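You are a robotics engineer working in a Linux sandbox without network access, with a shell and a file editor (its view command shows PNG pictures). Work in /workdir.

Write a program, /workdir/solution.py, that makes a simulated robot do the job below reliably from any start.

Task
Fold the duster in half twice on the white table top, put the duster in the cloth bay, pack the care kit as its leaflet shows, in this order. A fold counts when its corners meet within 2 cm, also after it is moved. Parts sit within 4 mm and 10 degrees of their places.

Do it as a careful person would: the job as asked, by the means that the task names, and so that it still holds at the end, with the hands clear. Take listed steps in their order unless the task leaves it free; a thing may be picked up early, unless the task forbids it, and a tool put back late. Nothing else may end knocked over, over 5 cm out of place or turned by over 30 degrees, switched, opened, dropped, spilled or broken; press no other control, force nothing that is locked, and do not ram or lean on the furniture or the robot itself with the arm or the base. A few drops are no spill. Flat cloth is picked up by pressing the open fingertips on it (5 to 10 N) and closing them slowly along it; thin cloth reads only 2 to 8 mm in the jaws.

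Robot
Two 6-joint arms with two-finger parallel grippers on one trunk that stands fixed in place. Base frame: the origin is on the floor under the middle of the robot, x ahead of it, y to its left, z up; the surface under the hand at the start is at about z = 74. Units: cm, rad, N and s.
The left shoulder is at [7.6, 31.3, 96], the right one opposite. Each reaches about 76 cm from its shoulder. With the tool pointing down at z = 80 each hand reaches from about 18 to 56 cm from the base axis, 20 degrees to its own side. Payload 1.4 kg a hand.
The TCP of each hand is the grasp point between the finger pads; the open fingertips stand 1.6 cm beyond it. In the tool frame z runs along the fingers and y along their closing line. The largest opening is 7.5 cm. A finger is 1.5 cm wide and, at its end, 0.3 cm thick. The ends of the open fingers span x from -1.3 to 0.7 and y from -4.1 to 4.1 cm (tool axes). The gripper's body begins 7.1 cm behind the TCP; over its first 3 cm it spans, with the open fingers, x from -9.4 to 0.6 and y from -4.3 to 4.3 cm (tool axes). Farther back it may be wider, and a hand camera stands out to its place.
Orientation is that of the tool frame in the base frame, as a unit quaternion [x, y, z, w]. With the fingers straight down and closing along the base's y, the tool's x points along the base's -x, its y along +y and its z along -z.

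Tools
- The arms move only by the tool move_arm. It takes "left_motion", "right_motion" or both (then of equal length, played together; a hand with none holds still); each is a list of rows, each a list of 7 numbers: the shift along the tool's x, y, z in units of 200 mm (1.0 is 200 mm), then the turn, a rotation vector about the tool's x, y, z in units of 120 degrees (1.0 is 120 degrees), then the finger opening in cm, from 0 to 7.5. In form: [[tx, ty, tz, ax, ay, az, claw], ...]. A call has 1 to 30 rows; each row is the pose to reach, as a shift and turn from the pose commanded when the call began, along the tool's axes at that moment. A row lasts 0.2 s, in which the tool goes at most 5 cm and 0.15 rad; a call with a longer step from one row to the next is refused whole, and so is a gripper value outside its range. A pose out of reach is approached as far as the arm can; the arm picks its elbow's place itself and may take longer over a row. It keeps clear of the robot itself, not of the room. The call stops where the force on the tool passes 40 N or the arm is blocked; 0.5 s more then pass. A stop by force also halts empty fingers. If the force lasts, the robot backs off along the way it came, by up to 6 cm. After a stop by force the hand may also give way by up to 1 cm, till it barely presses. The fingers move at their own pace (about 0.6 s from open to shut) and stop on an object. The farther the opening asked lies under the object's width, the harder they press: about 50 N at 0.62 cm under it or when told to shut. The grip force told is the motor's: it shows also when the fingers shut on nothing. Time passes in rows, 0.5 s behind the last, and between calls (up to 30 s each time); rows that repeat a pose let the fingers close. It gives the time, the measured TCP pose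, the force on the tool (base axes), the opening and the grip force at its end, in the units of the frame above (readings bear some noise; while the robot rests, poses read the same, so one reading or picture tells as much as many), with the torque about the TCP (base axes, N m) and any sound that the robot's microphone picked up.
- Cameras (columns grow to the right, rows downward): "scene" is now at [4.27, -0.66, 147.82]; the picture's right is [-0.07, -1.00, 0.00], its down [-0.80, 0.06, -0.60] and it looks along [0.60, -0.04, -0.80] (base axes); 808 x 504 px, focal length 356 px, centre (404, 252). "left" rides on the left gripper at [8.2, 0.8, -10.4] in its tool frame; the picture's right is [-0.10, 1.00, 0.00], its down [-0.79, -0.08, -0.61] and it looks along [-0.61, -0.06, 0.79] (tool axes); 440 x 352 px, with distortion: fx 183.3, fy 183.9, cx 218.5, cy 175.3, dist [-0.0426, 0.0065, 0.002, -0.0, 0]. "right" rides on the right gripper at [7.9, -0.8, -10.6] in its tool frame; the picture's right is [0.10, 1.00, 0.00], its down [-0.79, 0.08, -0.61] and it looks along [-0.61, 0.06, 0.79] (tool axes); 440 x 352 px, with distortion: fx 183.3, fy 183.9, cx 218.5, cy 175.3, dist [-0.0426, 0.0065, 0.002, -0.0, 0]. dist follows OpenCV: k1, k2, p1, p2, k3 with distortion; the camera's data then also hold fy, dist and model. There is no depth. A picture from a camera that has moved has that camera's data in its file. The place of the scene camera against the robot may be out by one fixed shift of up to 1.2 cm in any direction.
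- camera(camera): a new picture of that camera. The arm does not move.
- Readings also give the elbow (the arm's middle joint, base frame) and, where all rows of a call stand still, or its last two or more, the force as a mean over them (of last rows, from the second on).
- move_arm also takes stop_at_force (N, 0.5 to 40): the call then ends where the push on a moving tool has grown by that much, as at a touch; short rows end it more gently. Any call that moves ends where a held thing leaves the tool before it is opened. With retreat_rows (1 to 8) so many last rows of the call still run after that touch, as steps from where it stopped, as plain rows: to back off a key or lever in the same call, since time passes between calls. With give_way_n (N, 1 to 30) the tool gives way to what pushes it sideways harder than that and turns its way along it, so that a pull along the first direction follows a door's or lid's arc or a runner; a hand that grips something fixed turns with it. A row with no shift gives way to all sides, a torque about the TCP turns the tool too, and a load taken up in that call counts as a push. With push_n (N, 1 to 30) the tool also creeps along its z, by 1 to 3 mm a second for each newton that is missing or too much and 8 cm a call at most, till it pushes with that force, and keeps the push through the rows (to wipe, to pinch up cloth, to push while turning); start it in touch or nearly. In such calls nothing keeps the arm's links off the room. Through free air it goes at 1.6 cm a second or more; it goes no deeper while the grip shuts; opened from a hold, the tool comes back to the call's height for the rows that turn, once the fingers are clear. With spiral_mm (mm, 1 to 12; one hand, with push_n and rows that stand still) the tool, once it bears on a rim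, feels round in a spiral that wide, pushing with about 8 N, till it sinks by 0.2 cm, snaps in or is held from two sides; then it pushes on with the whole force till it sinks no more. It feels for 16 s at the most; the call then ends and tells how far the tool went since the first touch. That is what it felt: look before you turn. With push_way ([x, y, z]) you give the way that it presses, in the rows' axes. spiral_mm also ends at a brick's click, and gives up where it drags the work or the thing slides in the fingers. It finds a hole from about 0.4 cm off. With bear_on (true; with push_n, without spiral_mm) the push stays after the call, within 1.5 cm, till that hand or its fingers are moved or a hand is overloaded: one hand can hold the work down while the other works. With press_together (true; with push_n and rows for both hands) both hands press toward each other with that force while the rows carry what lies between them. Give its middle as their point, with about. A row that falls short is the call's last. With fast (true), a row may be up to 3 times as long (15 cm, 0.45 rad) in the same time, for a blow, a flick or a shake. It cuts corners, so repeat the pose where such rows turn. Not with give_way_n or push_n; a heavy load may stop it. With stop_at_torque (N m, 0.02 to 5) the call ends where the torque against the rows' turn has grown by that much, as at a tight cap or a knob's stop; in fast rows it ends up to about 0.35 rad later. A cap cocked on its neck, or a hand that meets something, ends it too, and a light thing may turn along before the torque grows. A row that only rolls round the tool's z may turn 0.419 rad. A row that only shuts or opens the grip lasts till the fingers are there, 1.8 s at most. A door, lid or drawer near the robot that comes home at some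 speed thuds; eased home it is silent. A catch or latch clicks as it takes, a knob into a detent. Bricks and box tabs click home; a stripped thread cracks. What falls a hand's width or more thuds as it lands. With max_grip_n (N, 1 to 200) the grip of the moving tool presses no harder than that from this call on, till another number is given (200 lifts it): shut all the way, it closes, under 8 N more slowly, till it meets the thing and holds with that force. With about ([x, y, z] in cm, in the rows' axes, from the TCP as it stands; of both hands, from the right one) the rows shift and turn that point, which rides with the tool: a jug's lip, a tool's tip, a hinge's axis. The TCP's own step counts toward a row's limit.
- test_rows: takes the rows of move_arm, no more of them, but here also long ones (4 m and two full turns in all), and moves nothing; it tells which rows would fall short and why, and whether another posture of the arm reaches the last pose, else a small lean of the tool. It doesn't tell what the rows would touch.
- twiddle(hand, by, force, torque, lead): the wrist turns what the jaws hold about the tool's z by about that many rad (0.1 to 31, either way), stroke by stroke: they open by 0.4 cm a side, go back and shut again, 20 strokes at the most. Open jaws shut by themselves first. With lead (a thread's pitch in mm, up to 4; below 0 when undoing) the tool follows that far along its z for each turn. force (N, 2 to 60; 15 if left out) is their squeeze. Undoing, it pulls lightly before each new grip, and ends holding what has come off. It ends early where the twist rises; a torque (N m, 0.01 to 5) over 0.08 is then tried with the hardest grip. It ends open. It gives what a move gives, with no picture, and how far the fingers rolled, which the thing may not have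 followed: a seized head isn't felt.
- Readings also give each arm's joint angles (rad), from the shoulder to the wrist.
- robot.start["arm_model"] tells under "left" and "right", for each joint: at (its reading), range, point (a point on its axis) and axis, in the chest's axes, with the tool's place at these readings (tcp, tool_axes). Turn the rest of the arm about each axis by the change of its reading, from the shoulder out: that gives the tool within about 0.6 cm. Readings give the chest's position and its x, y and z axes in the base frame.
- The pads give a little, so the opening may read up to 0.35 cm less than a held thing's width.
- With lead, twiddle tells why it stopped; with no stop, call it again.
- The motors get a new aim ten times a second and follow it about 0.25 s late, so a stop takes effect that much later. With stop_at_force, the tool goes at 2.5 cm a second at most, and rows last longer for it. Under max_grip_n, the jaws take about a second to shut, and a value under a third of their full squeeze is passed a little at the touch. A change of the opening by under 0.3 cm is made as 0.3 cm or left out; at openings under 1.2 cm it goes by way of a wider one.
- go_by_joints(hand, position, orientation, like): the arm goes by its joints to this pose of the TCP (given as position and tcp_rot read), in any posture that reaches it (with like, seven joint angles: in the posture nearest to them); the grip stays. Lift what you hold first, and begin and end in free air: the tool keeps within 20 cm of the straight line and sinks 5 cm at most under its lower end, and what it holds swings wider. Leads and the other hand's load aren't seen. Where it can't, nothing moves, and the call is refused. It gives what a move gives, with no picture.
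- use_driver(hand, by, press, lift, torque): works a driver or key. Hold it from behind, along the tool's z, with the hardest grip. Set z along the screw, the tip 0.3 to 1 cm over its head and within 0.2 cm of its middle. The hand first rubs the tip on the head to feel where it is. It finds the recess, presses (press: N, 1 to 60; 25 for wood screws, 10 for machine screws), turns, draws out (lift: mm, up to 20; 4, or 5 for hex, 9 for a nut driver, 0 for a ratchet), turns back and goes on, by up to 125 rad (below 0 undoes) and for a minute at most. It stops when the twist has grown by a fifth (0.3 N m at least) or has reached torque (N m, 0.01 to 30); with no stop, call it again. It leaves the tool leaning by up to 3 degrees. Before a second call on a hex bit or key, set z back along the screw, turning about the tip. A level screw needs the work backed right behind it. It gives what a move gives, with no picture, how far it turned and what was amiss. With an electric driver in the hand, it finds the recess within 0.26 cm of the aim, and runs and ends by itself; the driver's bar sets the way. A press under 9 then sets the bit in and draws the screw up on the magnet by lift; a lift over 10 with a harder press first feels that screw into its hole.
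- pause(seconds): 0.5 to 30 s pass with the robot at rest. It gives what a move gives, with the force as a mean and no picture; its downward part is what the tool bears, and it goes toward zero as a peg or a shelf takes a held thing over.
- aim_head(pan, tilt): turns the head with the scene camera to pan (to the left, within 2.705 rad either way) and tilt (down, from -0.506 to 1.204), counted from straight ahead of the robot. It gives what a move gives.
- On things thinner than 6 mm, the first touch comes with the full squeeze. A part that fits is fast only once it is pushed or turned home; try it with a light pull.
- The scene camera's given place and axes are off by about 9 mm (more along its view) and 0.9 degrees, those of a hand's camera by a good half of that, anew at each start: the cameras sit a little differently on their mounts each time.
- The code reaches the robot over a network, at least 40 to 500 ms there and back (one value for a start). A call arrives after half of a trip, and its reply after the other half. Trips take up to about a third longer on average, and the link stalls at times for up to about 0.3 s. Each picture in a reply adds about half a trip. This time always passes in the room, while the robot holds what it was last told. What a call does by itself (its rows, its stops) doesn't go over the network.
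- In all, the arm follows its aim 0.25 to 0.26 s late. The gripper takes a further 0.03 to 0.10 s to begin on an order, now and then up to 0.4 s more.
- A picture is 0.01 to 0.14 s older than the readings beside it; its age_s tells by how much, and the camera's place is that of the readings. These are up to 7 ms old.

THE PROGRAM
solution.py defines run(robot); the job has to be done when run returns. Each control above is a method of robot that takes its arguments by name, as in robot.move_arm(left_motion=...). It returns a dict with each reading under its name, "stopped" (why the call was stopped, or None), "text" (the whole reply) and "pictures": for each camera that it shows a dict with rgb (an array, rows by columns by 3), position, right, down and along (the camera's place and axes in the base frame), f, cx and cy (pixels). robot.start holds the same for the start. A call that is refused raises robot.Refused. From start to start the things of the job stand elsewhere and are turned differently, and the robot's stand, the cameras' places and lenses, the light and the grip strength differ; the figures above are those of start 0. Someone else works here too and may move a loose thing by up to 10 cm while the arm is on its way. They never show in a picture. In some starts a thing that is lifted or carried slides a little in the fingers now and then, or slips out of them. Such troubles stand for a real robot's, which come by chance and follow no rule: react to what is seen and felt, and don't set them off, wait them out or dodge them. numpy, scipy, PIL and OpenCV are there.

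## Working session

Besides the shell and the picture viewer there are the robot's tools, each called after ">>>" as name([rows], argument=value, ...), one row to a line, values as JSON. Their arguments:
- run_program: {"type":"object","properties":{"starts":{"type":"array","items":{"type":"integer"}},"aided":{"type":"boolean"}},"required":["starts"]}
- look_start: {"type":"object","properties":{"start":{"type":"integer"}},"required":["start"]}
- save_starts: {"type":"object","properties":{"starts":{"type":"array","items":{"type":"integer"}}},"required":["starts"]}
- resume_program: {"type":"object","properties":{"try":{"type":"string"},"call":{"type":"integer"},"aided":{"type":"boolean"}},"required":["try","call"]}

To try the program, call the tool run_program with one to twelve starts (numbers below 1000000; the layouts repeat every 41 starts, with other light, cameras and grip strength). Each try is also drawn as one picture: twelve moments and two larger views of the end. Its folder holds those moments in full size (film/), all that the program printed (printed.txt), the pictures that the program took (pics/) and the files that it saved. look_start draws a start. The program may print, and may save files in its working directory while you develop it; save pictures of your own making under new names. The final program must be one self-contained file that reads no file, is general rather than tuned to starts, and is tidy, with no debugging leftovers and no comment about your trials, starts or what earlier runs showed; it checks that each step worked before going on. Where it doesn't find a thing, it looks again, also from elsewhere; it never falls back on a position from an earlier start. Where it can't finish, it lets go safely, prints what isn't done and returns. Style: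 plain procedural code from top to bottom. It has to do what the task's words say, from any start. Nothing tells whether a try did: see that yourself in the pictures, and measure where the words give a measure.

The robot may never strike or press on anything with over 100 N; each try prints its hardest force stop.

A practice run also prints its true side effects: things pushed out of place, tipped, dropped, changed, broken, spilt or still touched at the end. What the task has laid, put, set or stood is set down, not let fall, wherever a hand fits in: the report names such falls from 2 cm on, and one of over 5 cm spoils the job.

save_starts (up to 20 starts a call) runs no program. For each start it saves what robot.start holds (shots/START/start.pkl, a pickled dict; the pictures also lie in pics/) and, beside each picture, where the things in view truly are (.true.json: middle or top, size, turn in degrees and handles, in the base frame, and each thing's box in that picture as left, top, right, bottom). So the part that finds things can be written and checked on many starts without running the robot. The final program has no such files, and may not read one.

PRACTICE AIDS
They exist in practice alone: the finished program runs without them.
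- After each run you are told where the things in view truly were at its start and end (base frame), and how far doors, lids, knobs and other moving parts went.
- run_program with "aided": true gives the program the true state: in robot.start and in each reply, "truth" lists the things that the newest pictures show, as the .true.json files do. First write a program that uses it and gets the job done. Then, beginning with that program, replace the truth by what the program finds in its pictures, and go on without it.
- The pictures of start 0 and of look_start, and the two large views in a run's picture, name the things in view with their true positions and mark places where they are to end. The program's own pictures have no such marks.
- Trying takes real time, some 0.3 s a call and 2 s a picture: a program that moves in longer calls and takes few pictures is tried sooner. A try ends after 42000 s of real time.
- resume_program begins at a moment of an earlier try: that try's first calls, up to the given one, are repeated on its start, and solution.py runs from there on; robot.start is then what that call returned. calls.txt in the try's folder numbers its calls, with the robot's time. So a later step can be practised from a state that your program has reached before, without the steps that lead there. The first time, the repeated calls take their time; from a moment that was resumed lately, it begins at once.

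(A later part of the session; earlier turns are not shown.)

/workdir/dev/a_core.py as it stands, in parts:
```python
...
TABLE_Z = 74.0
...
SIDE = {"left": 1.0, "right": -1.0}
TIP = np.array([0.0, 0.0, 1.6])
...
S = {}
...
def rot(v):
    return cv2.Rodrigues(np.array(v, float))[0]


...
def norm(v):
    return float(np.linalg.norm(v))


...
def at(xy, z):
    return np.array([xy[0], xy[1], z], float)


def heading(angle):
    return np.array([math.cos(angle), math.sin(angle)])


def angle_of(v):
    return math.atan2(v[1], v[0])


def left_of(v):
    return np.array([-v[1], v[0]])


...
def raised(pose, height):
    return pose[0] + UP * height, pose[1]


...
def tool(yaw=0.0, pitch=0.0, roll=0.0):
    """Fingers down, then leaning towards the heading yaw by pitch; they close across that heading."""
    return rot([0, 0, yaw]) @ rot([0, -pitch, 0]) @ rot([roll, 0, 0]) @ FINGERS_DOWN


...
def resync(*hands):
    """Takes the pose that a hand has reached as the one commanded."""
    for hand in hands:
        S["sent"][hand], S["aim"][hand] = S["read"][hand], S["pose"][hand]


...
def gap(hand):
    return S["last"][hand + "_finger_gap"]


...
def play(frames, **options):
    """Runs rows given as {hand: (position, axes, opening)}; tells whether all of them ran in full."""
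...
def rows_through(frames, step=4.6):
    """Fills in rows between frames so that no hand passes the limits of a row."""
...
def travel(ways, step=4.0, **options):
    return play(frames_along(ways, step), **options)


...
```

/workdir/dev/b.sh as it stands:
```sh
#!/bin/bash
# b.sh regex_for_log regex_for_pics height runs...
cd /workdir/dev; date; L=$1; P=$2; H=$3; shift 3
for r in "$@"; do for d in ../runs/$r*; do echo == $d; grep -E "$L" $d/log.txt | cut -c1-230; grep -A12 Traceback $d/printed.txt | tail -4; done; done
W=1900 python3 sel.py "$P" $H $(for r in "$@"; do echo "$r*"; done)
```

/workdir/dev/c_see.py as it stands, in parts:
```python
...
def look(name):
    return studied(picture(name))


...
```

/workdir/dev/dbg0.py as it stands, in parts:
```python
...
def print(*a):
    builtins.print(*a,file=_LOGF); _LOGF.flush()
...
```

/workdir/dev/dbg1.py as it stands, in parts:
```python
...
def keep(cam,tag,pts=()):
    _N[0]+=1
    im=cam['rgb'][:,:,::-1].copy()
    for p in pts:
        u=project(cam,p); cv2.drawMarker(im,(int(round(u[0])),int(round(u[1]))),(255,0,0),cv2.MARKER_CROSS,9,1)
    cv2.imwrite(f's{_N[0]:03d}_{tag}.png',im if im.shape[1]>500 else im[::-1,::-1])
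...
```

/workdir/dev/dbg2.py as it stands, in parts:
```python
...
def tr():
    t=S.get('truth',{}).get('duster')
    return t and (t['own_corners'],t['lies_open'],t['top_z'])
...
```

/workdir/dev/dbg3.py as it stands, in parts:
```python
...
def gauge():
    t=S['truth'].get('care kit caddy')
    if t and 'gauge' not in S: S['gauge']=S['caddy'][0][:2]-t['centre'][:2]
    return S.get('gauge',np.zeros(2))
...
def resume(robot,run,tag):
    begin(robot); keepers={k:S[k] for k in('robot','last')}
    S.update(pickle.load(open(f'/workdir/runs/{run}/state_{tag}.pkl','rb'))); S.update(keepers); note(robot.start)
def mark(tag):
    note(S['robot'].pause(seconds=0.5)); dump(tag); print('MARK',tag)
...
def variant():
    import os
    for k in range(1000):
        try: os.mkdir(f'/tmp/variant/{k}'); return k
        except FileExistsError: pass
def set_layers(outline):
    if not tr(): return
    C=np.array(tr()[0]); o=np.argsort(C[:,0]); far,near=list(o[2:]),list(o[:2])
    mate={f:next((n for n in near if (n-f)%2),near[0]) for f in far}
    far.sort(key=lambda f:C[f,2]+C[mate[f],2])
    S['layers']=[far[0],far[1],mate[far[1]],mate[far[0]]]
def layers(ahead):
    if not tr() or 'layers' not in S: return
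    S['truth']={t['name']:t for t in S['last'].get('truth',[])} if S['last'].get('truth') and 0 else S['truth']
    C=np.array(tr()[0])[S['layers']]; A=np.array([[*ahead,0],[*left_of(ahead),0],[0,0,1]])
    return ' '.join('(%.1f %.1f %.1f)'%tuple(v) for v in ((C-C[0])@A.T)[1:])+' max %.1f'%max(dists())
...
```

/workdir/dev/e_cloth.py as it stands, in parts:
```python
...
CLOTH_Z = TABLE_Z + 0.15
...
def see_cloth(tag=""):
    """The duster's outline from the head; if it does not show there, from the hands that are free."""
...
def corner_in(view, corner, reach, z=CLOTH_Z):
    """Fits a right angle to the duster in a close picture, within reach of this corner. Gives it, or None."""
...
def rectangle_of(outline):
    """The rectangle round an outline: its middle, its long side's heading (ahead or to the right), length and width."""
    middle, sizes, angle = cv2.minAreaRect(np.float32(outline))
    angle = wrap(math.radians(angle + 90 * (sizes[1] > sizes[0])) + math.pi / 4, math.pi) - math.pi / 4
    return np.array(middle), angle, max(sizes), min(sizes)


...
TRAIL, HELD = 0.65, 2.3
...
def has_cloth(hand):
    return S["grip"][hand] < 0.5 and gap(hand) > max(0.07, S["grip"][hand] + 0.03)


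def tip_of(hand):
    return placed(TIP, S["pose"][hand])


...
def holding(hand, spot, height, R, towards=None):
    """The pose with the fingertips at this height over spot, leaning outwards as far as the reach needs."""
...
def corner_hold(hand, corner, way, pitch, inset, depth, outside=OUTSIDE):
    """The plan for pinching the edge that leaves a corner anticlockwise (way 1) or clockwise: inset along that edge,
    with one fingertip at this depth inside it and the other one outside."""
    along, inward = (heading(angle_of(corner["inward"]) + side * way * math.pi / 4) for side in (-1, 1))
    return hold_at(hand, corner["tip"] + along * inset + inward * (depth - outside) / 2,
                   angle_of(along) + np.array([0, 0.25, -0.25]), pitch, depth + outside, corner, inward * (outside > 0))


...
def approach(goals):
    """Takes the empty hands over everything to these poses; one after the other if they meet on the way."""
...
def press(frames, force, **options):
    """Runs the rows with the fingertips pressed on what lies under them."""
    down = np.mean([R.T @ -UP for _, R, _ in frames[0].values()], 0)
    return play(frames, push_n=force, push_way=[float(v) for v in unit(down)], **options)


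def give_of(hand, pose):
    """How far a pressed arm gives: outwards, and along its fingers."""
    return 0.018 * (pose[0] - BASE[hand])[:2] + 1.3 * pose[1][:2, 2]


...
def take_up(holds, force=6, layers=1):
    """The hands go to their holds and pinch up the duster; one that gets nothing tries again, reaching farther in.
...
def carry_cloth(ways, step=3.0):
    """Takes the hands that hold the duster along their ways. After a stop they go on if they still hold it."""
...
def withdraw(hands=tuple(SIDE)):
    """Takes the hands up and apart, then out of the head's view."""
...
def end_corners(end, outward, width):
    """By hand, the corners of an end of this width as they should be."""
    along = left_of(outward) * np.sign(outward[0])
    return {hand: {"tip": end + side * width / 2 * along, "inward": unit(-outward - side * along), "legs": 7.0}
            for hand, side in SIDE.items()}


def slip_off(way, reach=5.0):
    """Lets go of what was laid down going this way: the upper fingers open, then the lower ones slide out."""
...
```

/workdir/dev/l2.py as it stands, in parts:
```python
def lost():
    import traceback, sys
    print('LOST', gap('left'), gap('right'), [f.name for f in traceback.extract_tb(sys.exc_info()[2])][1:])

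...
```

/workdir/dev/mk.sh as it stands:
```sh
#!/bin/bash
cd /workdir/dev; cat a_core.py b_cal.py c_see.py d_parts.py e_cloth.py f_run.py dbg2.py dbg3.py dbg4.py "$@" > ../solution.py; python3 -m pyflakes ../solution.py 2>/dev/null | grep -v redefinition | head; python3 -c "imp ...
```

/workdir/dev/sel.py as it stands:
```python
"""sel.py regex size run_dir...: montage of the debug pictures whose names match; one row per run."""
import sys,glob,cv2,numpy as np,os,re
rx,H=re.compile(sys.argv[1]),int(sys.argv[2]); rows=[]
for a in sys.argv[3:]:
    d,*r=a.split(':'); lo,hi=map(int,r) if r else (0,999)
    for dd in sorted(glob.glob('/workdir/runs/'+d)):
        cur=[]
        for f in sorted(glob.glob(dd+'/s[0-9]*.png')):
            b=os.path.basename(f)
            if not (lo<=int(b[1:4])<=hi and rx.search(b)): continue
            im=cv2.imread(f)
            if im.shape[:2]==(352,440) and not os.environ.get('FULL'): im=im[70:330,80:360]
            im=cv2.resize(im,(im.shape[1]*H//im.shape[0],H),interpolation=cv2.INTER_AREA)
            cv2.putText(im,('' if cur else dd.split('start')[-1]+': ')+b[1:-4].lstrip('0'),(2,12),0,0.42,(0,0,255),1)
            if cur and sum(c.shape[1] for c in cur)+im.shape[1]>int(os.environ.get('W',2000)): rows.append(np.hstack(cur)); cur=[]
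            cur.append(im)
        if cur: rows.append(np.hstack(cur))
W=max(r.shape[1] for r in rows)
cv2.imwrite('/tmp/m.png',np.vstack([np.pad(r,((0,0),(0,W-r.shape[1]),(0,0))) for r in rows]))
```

View /tmp/m.png

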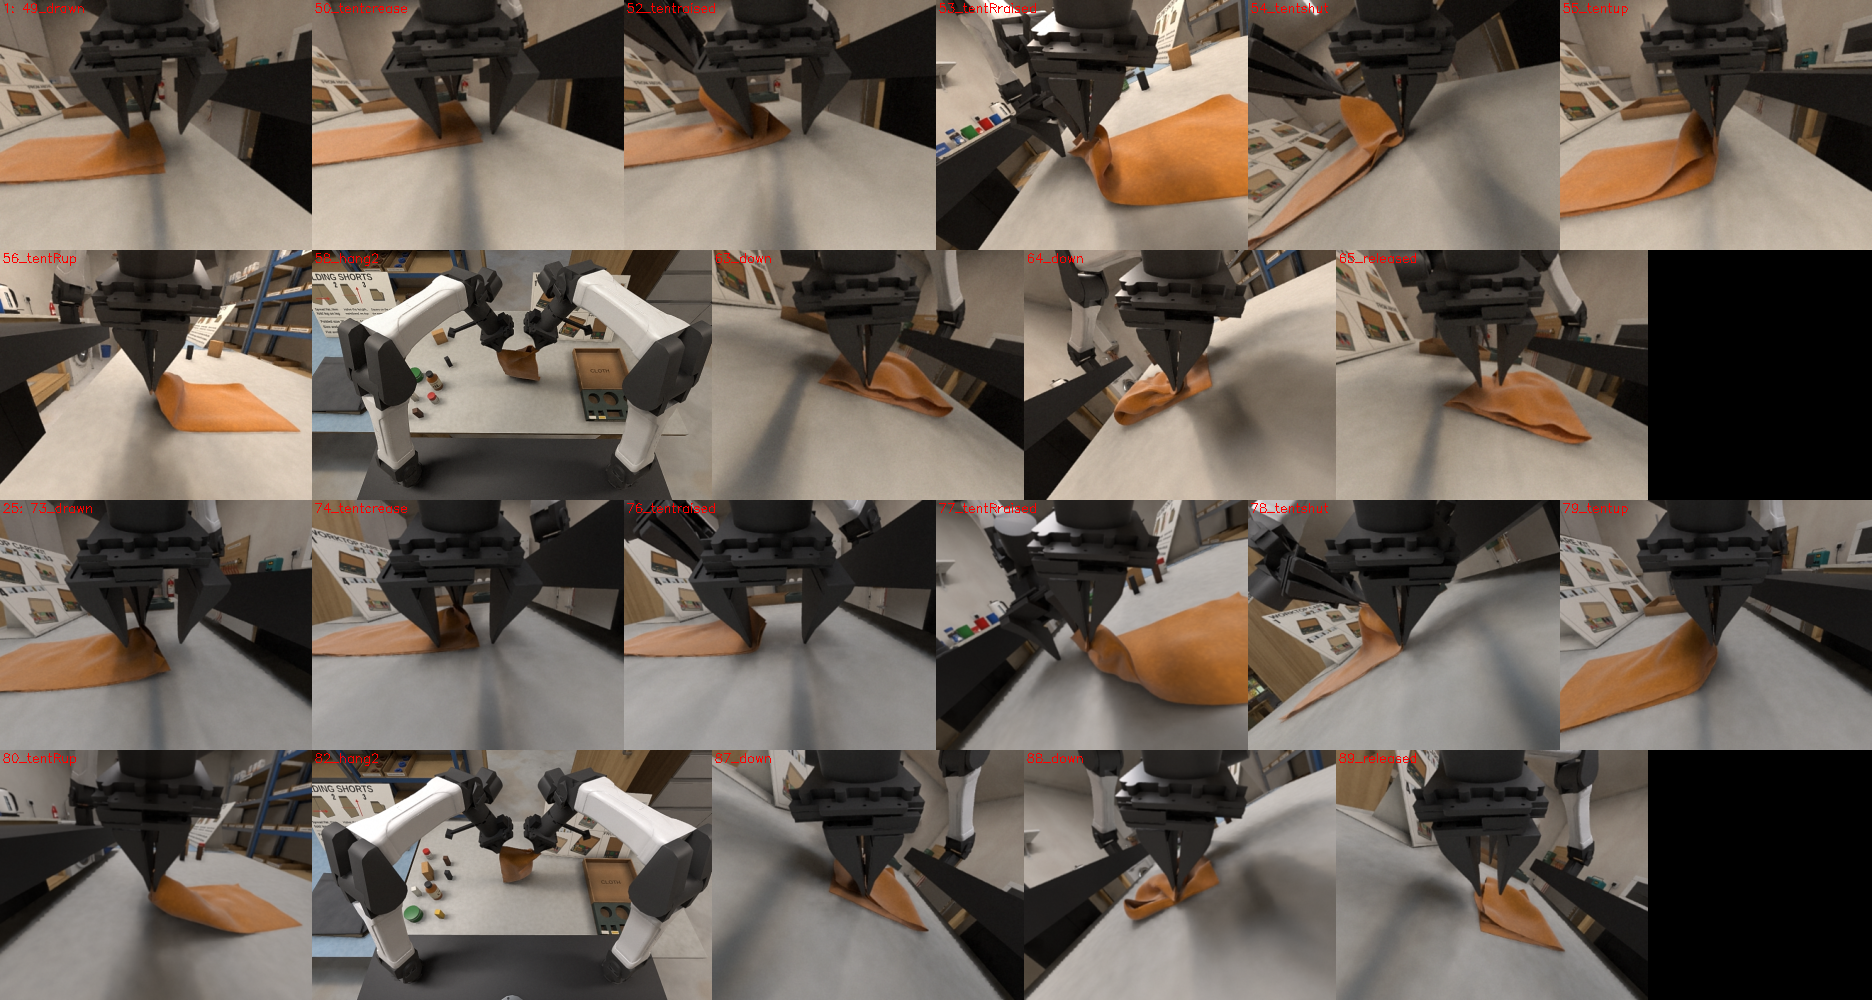

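```bash
cd /workdir/dev; cp e_cloth.py e_cloth_v16.py; cp f_run.py f_run_v16.py
cat > x0.py <<'E'

def show(tag, a):
    keep(look('left'), 'L' + tag)
    if not tr(): return
    A = np.array([[*a, 0], [*-left_of(a), 0], [0, 0, 1]]); O = at(S['P0'], 74)
    C = np.array(tr()[0])[S['layers']] + at(gauge(), 0)
    print('SHOW', tag, 'top/bot', ((C[2:] - O) @ A.T).round(1).tolist(), 'L', ((tip_of('left') - O) @ A.T).round(1), 'K', ((tip_of('right') - O) @ A.T).round(1),
          'in tool', ((C[2:] - tip_of('left')) @ S['pose']['left'][1]).round(1).tolist(), 'F', S['last']['left_ft_force'][2], gap('left'), gap('right'), 'far', ((C[:2] - O) @ A.T).round(1).tolist())

def turn_strip(outline):
    middle, first, _, _ = rectangle_of(outline)
    goal, frames = np.array([max(49.0, S["zone"][0] + 17), S["zone"][1] + 1]), []
    for share in [0] * 5 + list(np.linspace(0, 1, 20)) + [1] * 2:
        angle, centre = first * (1 - share), middle + share * (goal - middle)
        frames.append({hand: holding(hand, centre - side * 9 * heading(angle), 0.5, rot([-0.3 * side * math.cos(angle), 0, 0])
                                     @ tool(angle + 0.455 - 0.925 * side)) for hand, side in SIDE.items()})
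    S["grip"].update({hand: 0.0 for hand in SIDE})
    approach({hand: raised(pose, 4.0) for hand, pose in frames[0].items()})
    if play(rows_through([{hand: (*raised(pose, up), 0.0) for hand, pose in frames[0].items()} for up in (1.5, 0.3, 0.3)], 2.0)):
        press([{hand: (p - at(give_of(hand, (p, R)), 0) * min(k / 4, 1), R, 0.0) for hand, (p, R) in frame.items()}
               for k, frame in enumerate(frames)], 4)
    travel({hand: [(S["aim"][hand][0] + [0, side, 3.0], S["aim"][hand][1])] for hand, side in SIDE.items()}, 2.0)
E
cat > x1.py <<'E'

def run(robot):
    resume(robot, '165_start1', 'turned45'); resync('left', 'right')
    turn_strip(see_cloth('a')); withdraw()
    outline = see_cloth('b'); S['outline'] = outline; mark('turned')
    middle, angle, length, width = rectangle_of(outline)
    a = heading(angle); l = left_of(a); set_layers(a); print('START', layers(a))
    corners = end_corners(middle - a * length / 2, -a, width); S['P0'] = P = corners['left']['tip']
    def ramp(depth, inset, opening, trail, pitch=0.6, height=0.6):
        R = rot(at(l * trail, 0)) @ tool(angle_of(-l), pitch)
        half = R[:, 1] * np.sign(R[:2, 1] @ a) * opening / 2
        return at(P + depth * a - inset * l, S['felt table']['left'] + height) + half - R @ TIP, R, float(opening)
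    try:
        take_up({'right': corner_hold('right', corners['right'], 1, 0.12, 2.7, 2.4)}, layers=2)
        K = tip_of('right')[:2]
        def lifted(inward, forward, height, trail=0.0, yaw=0.0):
            return holding('right', K + inward * l + forward * a, height, rot(at(0.45 * a, 0)) @ tool(angle + yaw, -trail), a)
        keep(look('right'), 'Rgot')
        carry_cloth({'right': [lifted(0.4, 0.2, 3)]}, 1.0)
        S['grip']['left'] = 6.0
        approach({'left': raised(ramp(0, 3, 6, -0.3)[:2], 4)}); show('hover', a)
        print(play([{'left': ramp(-1.5, 4, 6, -0.7, height=1.0)}] * 3)); show('ready', a)
        for k in ((1.5, 1, 6, 0.1), (3, 1.5, 8, 0.2), (3.6, 4, 8, 0.5)):
            carry_cloth({'right': [lifted(*k)]}, 1.0); show('%g_%g_%g' % k[:3], a)
        keep(look('scene'), 'tent')
        C = np.array(tr()[0])[S['layers']][3, :2] + gauge() - P; da, di = C @ a, -C @ l
        play(rows_through([{'left': ramp(x, di + 4, 6, -0.8)} for x in (min(da, 1) - 1.5, da + 3.2)], 1.0)); show('in', a)
        play([{'left': ramp(da + 3.2, di + 4, o, -0.65 - 0.025 * o)} for o in (*np.arange(6, 0.4, -0.5), 0, 0, 0)]); show('shut', a)
        carry_cloth({'left': [ramp(da + 3.2, di + 4, 0, -0.2, 0.4, 7)[:2]], 'right': [lifted(1.5, 2, 7, 0.3)]}, 1.0); show('up', a)
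        keep(look('scene'), 'up'); keep(look('right'), 'Rup')
    except LostHold:
        lost()
E
./mk.sh l2.py x0.py x1.py
```

```text
(no output)
```

>>> resume_program(try="165_start1", call=265, aided=true)

```text
start 1: the program ran to its end; ended at 544 s after 44 calls; force stops 2, the hardest at 53 N; side effects: ck cloth is still touched; picture: runs/166_start1/film.png
truly, at the start (base frame, cm): duster middle [46.8, -9.9, 76.3], its own corners [[42.0, -10.0, 74.1], [47.0, -18.9, 74.1], [41.4, -12.8, 78.1], [45.3, 1.7, 74.1]], 20% lying open; white table top top [56.0, -7.0, 74.0], turned -90.0 degrees; cloth bay top [49.5, -39.5, 74.4], turned -90.0 degrees; worktop oil bottle middle [41.2, 33.7, 79.6], turned 100.0 degrees; green beeswax tin middle [39.8, 13.2, 76.3], turned 169.0 degrees; touch up pot middle [34.1, 33.1, 76.9], turned 22.0 degrees; cork block middle [67.2, 37.2, 77.7], turned -61.0 degrees; brown filler stick middle [35.2, 22.5, 77.0], turned 163.0 degrees; white filler stick middle [25.9, 11.2, 77.0], turned 16.0 degrees; black filler stick middle [52.5, 30.4, 77.0], turned 38.0 degrees; yellow filler stick middle [59.9, 8.6, 77.0], turned -160.0 degrees; care kit caddy middle [43.1, -39.5, 75.7], turned -90.0 degrees
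truly, at the end (base frame, cm): duster middle [48.3, -0.8, 75.8], its own corners [[63.5, 3.8, 74.1], [63.2, 3.8, 74.9], [38.2, 6.6, 82.5], [37.3, 6.6, 81.8]], 43% lying open; white table top top [56.0, -7.0, 74.0], turned -90.0 degrees; worktop oil bottle middle [41.2, 33.7, 79.6], turned 100.0 degrees; green beeswax tin middle [45.4, 44.1, 76.3], turned -146.0 degrees; touch up pot middle [34.1, 33.1, 76.9], turned 22.0 degrees; cork block middle [67.2, 37.2, 77.7], turned -61.0 degrees; brown filler stick middle [27.7, 37.7, 77.0], turned -161.0 degrees; yellow filler stick middle [27.3, 44.7, 77.0], turned -101.0 degrees; care kit caddy middle [43.1, -39.5, 75.7], turned -90.0 degrees
```

```bash
cd /workdir/dev; FULL=1 ./b.sh 'SHOW|pinch|START|LOST|PLAY' '_L|_R|tent|up' 300 166
```

```text
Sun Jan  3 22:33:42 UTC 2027
== ../runs/166_start1
 497.1 START (-0.1 0.1 0.8) (-28.7 0.1 0.4) (-28.3 0.3 0.0) max 28.7
 516.8    pinch right [35.26 -5.87] open 3.6 down [-0.43 -0.    0.18] got [0.12 1.38 0.22] gap 0.2 (2, [-0.4, 12.2, -1.7])
 527.3 SHOW hover top/bot [[0.0, 0.8, 0.6], [0.4, 0.4, 0.1]] L [3.  2.8 5.1] K [ 2.7 12.3  3.2] in tool [[3.6, -4.2, 1.7], [4.2, -4.0, 2.0]] F 0.7 5.97 0.2 far [[29.3, 0.4, 0.1], [29.1, 0.3, 0.9]]
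 529.7 SHOW ready top/bot [[0.0, 0.8, 0.6], [0.4, 0.4, 0.1]] L [1.1 3.8 2.5] K [ 2.7 12.3  3.2] in tool [[2.9, -2.1, -1.2], [3.6, -2.1, -0.9]] F 2.1 5.95 0.2 far [[29.3, 0.4, 0.1], [29.1, 0.3, 0.9]]
 531.8 SHOW 1.5_1_6 top/bot [[-0.0, 1.1, 0.5], [0.3, 0.7, 0.1]] L [1.1 3.8 2.5] K [ 3.6 11.   6.6] in tool [[2.7, -2.2, -1.0], [3.3, -2.2, -0.7]] F 2.3 5.95 0.2 far [[29.3, 0.4, 0.1], [29.1, 0.3, 0.9]]
 533.7 SHOW 3_1.5_8 top/bot [[-0.1, 1.1, 0.4], [0.1, 1.0, 0.1]] L [1.1 3.8 2.5] K [4.1 9.7 8.6] in tool [[2.7, -2.3, -0.9], [3.1, -2.3, -0.7]] F 2.7 5.95 0.2 far [[29.3, 0.4, 0.1], [29.1, 0.3, 0.9]]
 535.8 SHOW 3.6_4_8 top/bot [[0.1, 1.1, 1.0], [0.2, 1.2, 0.4]] L [1.1 3.8 2.5] K [6.4 8.8 8.6] in tool [[2.5, -1.8, -1.2], [2.8, -2.1, -0.7]] F 3.0 5.95 0.2 far [[29.3, 0.4, 0.1], [29.1, 0.3, 0.9]]
 538.6    PLAY stopped in row 5 (left hand): the force on the tool passed its limit at 40 N (the readings are from after the stop); the commanded pose is now the measured one []
 538.6 SHOW in top/bot [[0.1, 1.1, 1.0], [0.2, 1.2, 0.4]] L [1.5 4.5 2.7] K [6.4 8.8 8.7] in tool [[3.0, -2.2, -1.8], [3.2, -2.6, -1.4]] F 0.7 5.97 0.2 far [[29.3, 0.4, 0.1], [29.1, 0.3, 0.9]]
 540.3    PLAY stopped in row 2 (left hand): the force on the tool passed its limit at 53 N (the readings are from after the stop); the commanded pose is now the measured one []
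 540.3 SHOW shut top/bot [[0.1, 1.1, 1.0], [0.2, 1.2, 0.4]] L [2.  4.6 2.7] K [6.4 8.8 8.7] in tool [[2.8, -2.6, -2.2], [3.0, -2.9, -1.7]] F 0.1 5.88 0.2 far [[29.3, 0.4, 0.1], [29.1, 0.3, 0.9]]
 542.8 SHOW up top/bot [[3.8, 1.4, 8.5], [3.0, 1.5, 7.8]] L [3.3 5.2 7.3] K [ 4.4 11.   7.6] in tool [[3.1, 0.8, -2.5], [3.1, -0.2, -2.0]] F -0.3 0.2 0.2 far [[29.3, 0.3, 0.1], [29.0, 0.3, 0.9]]
```

View /tmp/m.png

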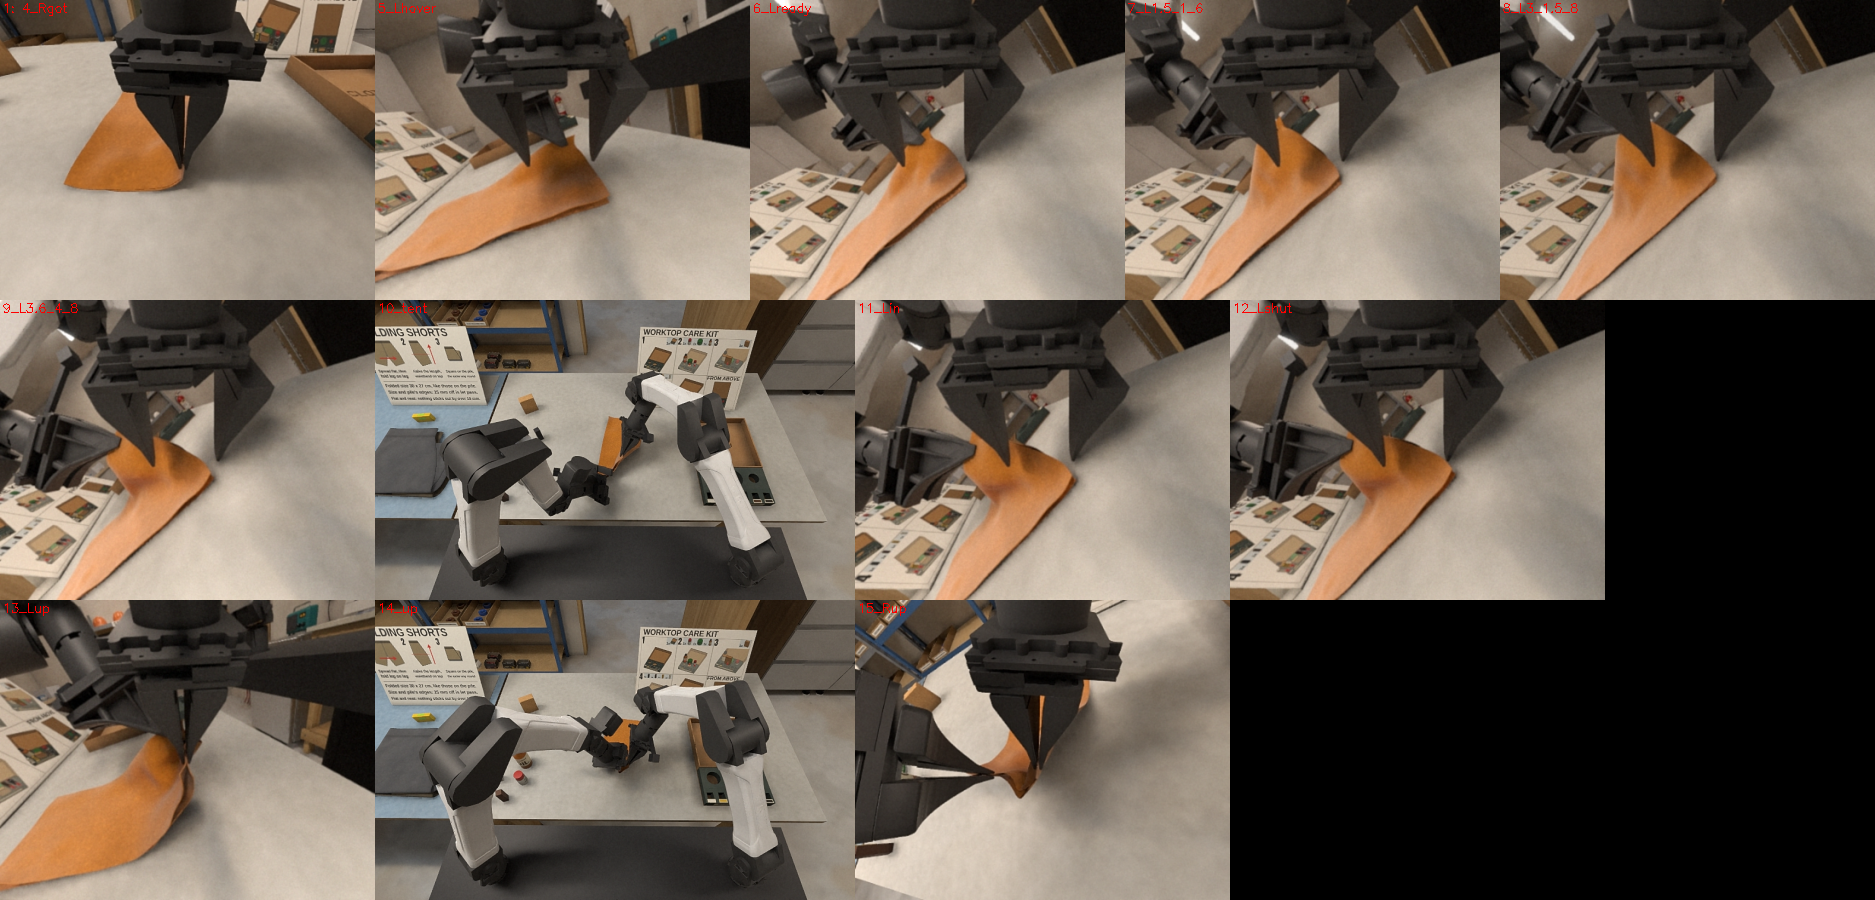

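```bash
cd /workdir/dev
cat > x2.py <<'E'

def at_hem(ahead, trail, pitch):
    return rot(at(left_of(ahead) * trail, 0)) @ tool(angle_of(ahead) - math.pi / 2, pitch)

def at_crease(ahead, trail, yaw=0.0):
    return rot(at(left_of(ahead) * trail, 0)) @ rot(at(S['P']['roll'] * ahead, 0)) @ tool(angle_of(ahead) + yaw)

def take_both_layers(corners, ahead):
    P = S['P']
    def crease_up(forward, inward, height, trail):
        return holding("right", crease + forward * ahead + inward * along, height, at_crease(ahead, trail), ahead)

    def ramp(depth, opening, height):
        R = at_hem(ahead, -P['lean'], 0.6)
        half = R[:, 1] * np.sign(R[:2, 1] @ ahead) * opening / 2
        return at(corner["tip"] + depth * ahead - P['inset'] * along, TABLE_Z + height) + behind + half - R @ TIP, R, float(opening)

    along, corner, behind = left_of(ahead), corners["left"], np.zeros(3)
    hold = corner_hold("right", corners["right"], 1, 0.12, 2.7, 2.4)
    if hold is None:
        raise LostHold
    take_up({"right": hold}, layers=2)
    crease, S["grip"]["left"] = tip_of("right")[:2], 6.0
    carry_cloth({"right": [crease_up(0.2, 0.4, 3, 0)]}, 1.0)
    approach({"left": ramp(-1.5, 6, 4)[:2]})
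    corner = corner_in(look("left"), dict(corner, legs=4.75), 2.0, CLOTH_Z + 0.1)
    if corner is None:
        raise LostHold
    play(rows_through([{"left": ramp(-1.5, 6, up), "right": (*crease_up(*place), 0.0)}
                       for up, place in ((2.5, (1, 1.5, 6, 0.1)), (1.6, (1.5, 3, 7.5, 0.2)), (1.6, P['tent']), (1.6, P['tent']))], 1.0))
    behind = np.clip(S["aim"]["left"][0] - S["pose"]["left"][0], -0.8, 0.8); print('behind', behind)
    show('ready', ahead)
    play(rows_through([{"left": ramp(depth, 6, P['high'])} for depth in (-0.7, P['depth'], P['depth'])], 0.8)); show('in', ahead)
    openings = [*np.arange(6, 0.9, -0.35), 0.9, 0.9, 0, 0, 0]
    play([{"left": ramp(P['depth'], o, P['high']), "right": (*crease_up(*(np.array(P['tent']) + np.interp(o, [0.9, 3.5], [1, 0]) * (np.array(P['low']) - P['tent']))), 0.0)} for o in openings])
    show('shut', ahead)
    if not has_cloth("left"):
        raise LostHold

def second_fold(outline):
    P = S['P']
    def ways(spot, ahead, stations):
        return {"left": [holding("left", spot - short * ahead, height, at_hem(ahead, trail, P['pitch']), ahead) for short, height, trail in stations],
                "right": [holding("right", spot - short * ahead - span * left_of(ahead), height + P['over'], at_crease(ahead, max(trail, 0.4), P['yaw']), ahead) for short, height, trail in stations]}

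    middle, angle, length, width = rectangle_of(outline)
    ahead = heading(angle); set_layers(ahead); print('START', layers(ahead))
    corners = end_corners(middle - ahead * length / 2, -ahead, width); S['P0'] = corners['left']['tip']
    take_both_layers(corners, ahead)
    span = norm(tip_of("left") - tip_of("right")); print('span', span)
    carry_cloth(ways(tip_of("left")[:2], ahead, [(0, 6, -0.2)]), 1.5); show('up', ahead)
    far = {"tip": np.array([max(43.0, S["zone"][0] + 14.5), S["zone"][1] + 7]), "inward": heading(-0.75 * math.pi), "legs": 7.0}
    spot = far["tip"] - [0, P['lay'][1]]
    carry_cloth(ways(spot, heading(0), [(13, 12, 0), (18, 14.5, 0)]), 1.5); show('dragged', ahead); keep(look('scene'), 'dragged')
    carry_cloth(ways(spot, heading(0), [(16, 11, 0), (13, 9.2, 0), (9.5, 6.8, 0.3)]), 1.5)
    for reach, stations in ((4.5, [(3.0, 3.5, TRAIL)] * 2), (1.5, [(0.8, 1.9, TRAIL)] + [(0, 1.3, TRAIL)] * 2)):
        far = corner_in(look("left"), far, reach, CLOTH_Z + 0.3)
        if far is None:
            raise LostHold
        ahead = heading(angle_of(far["inward"]) + 0.75 * math.pi)
        lag = (S["aim"]["left"][0] - S["pose"]["left"][0])[:2] * [0, 1]
        carry_cloth(ways(far["tip"] + lag - P['lay'][0] * ahead - P['lay'][1] * left_of(ahead), ahead, stations), 1.2)
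        far = dict(far, legs=4.75); show('lay', ahead)
    keep(look('right'), 'Rdown')
    slip_off(ahead)
    S["folds"], S["open corner"] = 2, angle_of(ahead) + math.pi / 4
    keep(look("left"), "Lreleased"); keep(look("right"), "Rreleased"); print("RELEASED", layers(ahead))

B = dict(roll=0.45, lean=0.6, inset=3.4, tent=(4, 3.6, 7.6, 0.5), low=(0.8, 0.9, 4, 0.2), high=1.0, depth=3.0, pitch=0.4, over=0.5, yaw=0.0, lay=(2.9, 3.3))
VARIANTS = [B, dict(B, low=(3.5, 3.6, 7.6, 0.5), yaw=-1.1)]
def run(robot):
    resume(robot, '165_start1', 'turned45'); resync('left', 'right')
    S['P'] = VARIANTS[variant() % len(VARIANTS)]; print(S['P'])
    turn_strip(see_cloth('a')); withdraw()
    try:
        second_fold(see_cloth('b'))
        withdraw(); see_cloth('packet')
    except LostHold:
        lost()
E
rm -rf /tmp/variant; mkdir /tmp/variant; ./mk.sh l2.py x0.py x2.py; grep -n pause ../runs/166_start1/calls.txt | tail -2
```

```text
220:220 381.2 s pause
275:275 497.1 s pause
```

>>> resume_program(try="165_start1", call=265, aided=true)

```text
start 1: the program ran to its end; ended at 567 s after 51 calls; force stops 0; side effects: none; picture: runs/167_start1/film.png
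truly, at the start (base frame, cm): duster middle [46.8, -9.9, 76.3], its own corners [[42.0, -10.0, 74.1], [47.0, -18.9, 74.1], [41.4, -12.8, 78.1], [45.3, 1.7, 74.1]], 20% lying open; white table top top [56.0, -7.0, 74.0], turned -90.0 degrees; cloth bay top [49.5, -39.5, 74.4], turned -90.0 degrees; worktop oil bottle middle [41.2, 33.7, 79.6], turned 100.0 degrees; green beeswax tin middle [39.8, 13.2, 76.3], turned 169.0 degrees; touch up pot middle [34.1, 33.1, 76.9], turned 22.0 degrees; cork block middle [67.2, 37.2, 77.7], turned -61.0 degrees; brown filler stick middle [35.2, 22.5, 77.0], turned 163.0 degrees; white filler stick middle [25.9, 11.2, 77.0], turned 16.0 degrees; black filler stick middle [52.5, 30.4, 77.0], turned 38.0 degrees; yellow filler stick middle [59.9, 8.6, 77.0], turned -160.0 degrees; care kit caddy middle [43.1, -39.5, 75.7], turned -90.0 degrees
truly, at the end (base frame, cm): duster middle [43.4, 0.8, 74.6], its own corners [[50.9, 5.7, 74.1], [51.0, 5.8, 74.2], [48.7, 8.1, 74.1], [48.3, 8.1, 75.2]], 25% lying open; white table top top [56.0, -7.0, 74.0], turned -90.0 degrees; cloth bay top [49.5, -39.5, 74.4], turned -90.0 degrees; worktop oil bottle middle [41.2, 33.7, 79.6], turned 100.0 degrees; green beeswax tin middle [45.4, 44.1, 76.3], turned -146.0 degrees; touch up pot middle [34.1, 33.1, 76.9], turned 22.0 degrees; cork block middle [67.2, 37.2, 77.7], turned -61.0 degrees; brown filler stick middle [27.7, 37.7, 77.0], turned -161.0 degrees; white filler stick middle [34.9, 41.5, 77.0], turned 108.0 degrees; black filler stick middle [52.5, 30.4, 77.0], turned 38.0 degrees; yellow filler stick middle [27.3, 44.7, 77.0], turned -101.0 degrees; care kit caddy middle [43.1, -39.5, 75.7], turned -90.0 degrees; folded shorts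 middle [41.0, 73.8, 76.4], turned -89.0 degrees; folded shorts middle [40.4, 72.9, 74.8], turned -91.0 degrees
```

>>> resume_program(try="165_start1", call=265, aided=true)

```text
start 1: the program ran to its end; ended at 569 s after 51 calls; force stops 0; side effects: none; picture: runs/168_start1/film.png
truly, at the start (base frame, cm): duster middle [46.8, -9.9, 76.3], its own corners [[42.0, -10.0, 74.1], [47.0, -18.9, 74.1], [41.4, -12.8, 78.1], [45.3, 1.7, 74.1]], 20% lying open; white table top top [56.0, -7.0, 74.0], turned -90.0 degrees; cloth bay top [49.5, -39.5, 74.4], turned -90.0 degrees; worktop oil bottle middle [41.2, 33.7, 79.6], turned 100.0 degrees; green beeswax tin middle [39.8, 13.2, 76.3], turned 169.0 degrees; touch up pot middle [34.1, 33.1, 76.9], turned 22.0 degrees; cork block middle [67.2, 37.2, 77.7], turned -61.0 degrees; brown filler stick middle [35.2, 22.5, 77.0], turned 163.0 degrees; white filler stick middle [25.9, 11.2, 77.0], turned 16.0 degrees; black filler stick middle [52.5, 30.4, 77.0], turned 38.0 degrees; yellow filler stick middle [59.9, 8.6, 77.0], turned -160.0 degrees; care kit caddy middle [43.1, -39.5, 75.7], turned -90.0 degrees
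truly, at the end (base frame, cm): duster middle [42.0, -3.0, 74.4], its own corners [[49.7, 2.9, 74.1], [49.7, 3.0, 74.1], [48.4, 4.5, 74.1], [47.4, 4.0, 75.2]], 27% lying open; white table top top [56.0, -7.0, 74.0], turned -90.0 degrees; cloth bay top [49.5, -39.5, 74.4], turned -90.0 degrees; worktop oil bottle middle [41.2, 33.7, 79.6], turned 100.0 degrees; green beeswax tin middle [45.4, 44.1, 76.3], turned -146.0 degrees; touch up pot middle [34.1, 33.1, 76.9], turned 22.0 degrees; cork block middle [67.2, 37.2, 77.7], turned -61.0 degrees; brown filler stick middle [27.7, 37.7, 77.0], turned -161.0 degrees; white filler stick middle [34.9, 41.5, 77.0], turned 108.0 degrees; black filler stick middle [52.5, 30.4, 77.0], turned 38.0 degrees; yellow filler stick middle [27.3, 44.7, 77.0], turned -101.0 degrees; care kit caddy middle [43.1, -39.5, 75.7], turned -90.0 degrees; folded shorts middle [41.0, 73.8, 76.4], turned -89.0 degrees; folded shorts middle [40.4, 72.9, 74.8], turned -91.0 degrees
```

```bash
cd /workdir/dev; FULL=1 ./b.sh 'SHOW|pinch|START|LOST|PLAY|behind|span|RELEASED|corner' '_L|_R|dragged|packet' 250 167 168
```

```text
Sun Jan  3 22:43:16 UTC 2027
== ../runs/167_start1
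 494.9 START (-0.1 -0.0 0.8) (-28.6 0.0 0.4) (-28.3 0.3 0.0) max 28.6
 499.7 corner right 0.82 [32.71 -6.33] [-0.1  0.5] -0.03 (2, array([ 3.2, 13.9])) 
 516.8    pinch right [35.37 -5.74] open 3.6 down [-0.28  0.01  0.13] got [0.52 1.39 0.23] gap 0.2 (2, [-0.5, 12.2, -1.6])
 526.7 corner left 0.80 [35.11  8.43] [ 0.4 -0.8] -0.06 (3, array([-0. ,  0.2])) 
 530.2 behind [-0.14 -0.1   0.8 ]
 530.2 SHOW ready top/bot [[0.4, 0.8, 1.1], [0.4, 0.8, 0.5]] L [1.6 4.  2.5] K [7.  8.6 8.2] in tool [[2.9, -1.8, -1.4], [3.2, -2.1, -1.0]] F 1.5 5.97 0.2 far [[29.3, 0.3, 0.1], [29.2, 0.3, 0.9]]
 533.0 SHOW in top/bot [[1.5, -0.2, 1.3], [1.5, 1.5, 0.8]] L [6.  4.2 2.7] K [7.  8.7 8.3] in tool [[2.8, -4.5, -3.6], [1.7, -4.7, -2.3]] F -0.7 5.97 0.2 far [[29.3, 0.3, 0.1], [29.2, 0.3, 0.8]]
 538.3 SHOW shut top/bot [[2.7, -1.0, 3.0], [2.4, 0.1, 1.8]] L [4.  4.2 1.4] K [ 3.8 11.4  4.4] in tool [[3.1, -0.2, -4.7], [2.7, -1.1, -3.4]] F 1.0 0.2 0.2 far [[29.3, 0.3, 0.1], [29.2, 0.2, 0.9]]
 538.3 span 7.778483505670161
 540.4 SHOW up top/bot [[3.9, -0.2, 8.4], [3.1, 0.5, 7.2]] L [4.4 4.4 5.5] K [ 4.2 11.6  7.1] in tool [[3.1, 0.1, -4.5], [2.8, -0.9, -3.3]] F 0.6 0.2 0.2 far [[29.1, 0.3, 0.1], [29.0, 0.3, 0.9]]
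 543.9 SHOW dragged top/bot [[-8.5, 3.4, 16.5], [-9.6, 4.2, 15.6]] L [-8.5  7.9 13.6] K [-7.4 15.  15.3] in tool [[3.0, 0.7, -4.4], [2.8, -0.5, -3.3]] F 0.7 0.2 0.2 far [[9.9, 0.7, 0.1], [9.7, 0.7, 0.9]]
 547.7 corner left 0.79 [43.   5.5] [1.3 0.5] 0.05 (1, array([0.3, 0.1])) 
 550.8 SHOW lay top/bot [[5.7, 2.1, 5.0], [3.7, 3.1, 5.1]] L [3.4 6.4 3.1] K [ 3.6 13.8  4.7] in tool [[2.9, 0.9, -4.3], [2.3, -0.8, -3.0]] F 0.1 0.2 0.2 far [[9.7, 2.7, 0.1], [9.5, 2.7, 0.8]]
 550.8 corner left 0.82 [44.3  6. ] [0.  0.2] 0.06 (1, array([0.4, 0. ])) 
 553.8 SHOW lay top/bot [[7.4, 2.4, 4.2], [5.3, 3.4, 4.4]] L [5.3 6.8 2.3] K [ 6.  13.8  3. ] in tool [[2.9, 0.8, -4.2], [2.4, -1.0, -3.0]] F 4.0 0.2 0.2 far [[11.3, 3.7, 0.1], [11.2, 3.7, 0.8]]
 558.2 RELEASED (-0.1 0.1 0.6) (-3.0 2.7 3.1) (-4.2 2.6 3.4) max 6.0
== ../runs/168_start1
 495.1 START (-0.2 0.1 0.8) (-28.7 0.1 0.4) (-28.4 0.4 0.0) max 28.7
 500.0 corner right 0.82 [32.62 -6.38] [-0.1  0.5] -0.03 (2, array([ 3.2, 13.9])) 
 516.9    pinch right [35.28 -5.79] open 3.6 down [-0.33  0.03  0.16] got [0.29 1.33 0.22] gap 0.2 (2, [-0.6, 12.1, -1.7])
 526.9 corner left 0.80 [34.96  8.38] [ 0.3 -0.9] -0.06 (3, array([0. , 0.2])) 
 530.5 behind [-0.04 -0.14  0.8 ]
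 530.5 SHOW ready top/bot [[0.3, 1.1, 0.9], [0.4, 1.1, 0.3]] L [1.4 4.1 2.4] K [6.8 8.8 8.2] in tool [[2.8, -1.8, -1.2], [3.2, -2.0, -0.7]] F 1.5 5.97 0.2 far [[29.5, 0.3, 0.1], [29.2, 0.3, 0.9]]
 533.4 SHOW in top/bot [[1.8, -0.0, 1.4], [1.7, 1.8, 0.7]] L [6.1 4.4 2.7] K [6.8 8.8 8.2] in tool [[2.9, -4.3, -3.6], [1.7, -4.7, -2.1]] F 0.1 5.97 0.2 far [[29.5, 0.3, 0.1], [29.2, 0.3, 0.8]]
 538.7 SHOW shut top/bot [[2.9, -0.6, 2.9], [2.5, 0.6, 1.9]] L [4.2 4.6 1.7] K [6.3 9.  7.7] in tool [[3.3, -0.4, -4.4], [2.6, -1.3, -3.3]] F 1.3 0.23 0.2 far [[29.4, 0.2, 0.1], [29.2, 0.3, 0.9]]
 538.7 span 7.760765632222764
 541.9 SHOW up top/bot [[4.4, 0.0, 8.0], [3.1, 1.2, 7.1]] L [4.6 4.7 5.4] K [ 4.3 11.8  7. ] in tool [[3.3, 0.4, -4.2], [2.5, -1.1, -3.2]] F 0.9 0.23 0.2 far [[27.8, 0.5, 0.1], [27.5, 0.4, 0.8]]
 545.7 SHOW dragged top/bot [[-8.2, 3.2, 16.1], [-9.5, 4.2, 15.5]] L [-8.3  8.  13.6] K [-7.4 15.  15.5] in tool [[3.4, 0.9, -4.1], [2.9, -0.6, -3.3]] F 0.6 0.23 0.2 far [[9.8, 4.1, 0.1], [9.6, 4.2, 0.9]]
 549.5 corner left 0.76 [43.   5.5] [ 0.4 -2.8] -0.05 (1, array([0.4, 0. ])) 
 552.4 SHOW lay top/bot [[5.3, 4.1, 4.3], [4.4, 4.7, 4.4]] L [3.1 8.6 3. ] K [ 3.2 15.9  4.6] in tool [[3.4, 1.2, -3.8], [2.9, 0.4, -3.2]] F 0.1 0.23 0.2 far [[8.9, 5.0, 0.1], [8.7, 5.0, 0.8]]
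 552.4 corner left 0.81 [43.4  2.7] [-0.2  0.1] 0.12 (1, array([0.2, 0.1])) 
 555.5 SHOW lay top/bot [[6.0, 4.6, 3.4], [5.3, 5.4, 3.5]] L [4.1 9.4 2. ] K [ 5.2 16.3  2.9] in tool [[3.5, 1.0, -3.9], [2.9, 0.4, -3.3]] F 4.2 0.23 0.2 far [[8.8, 5.3, 0.1], [8.6, 5.2, 0.9]]
 559.9 RELEASED (-0.1 0.1 0.6) (-3.5 1.4 4.1) (-4.8 0.5 4.2) max 6.4
```

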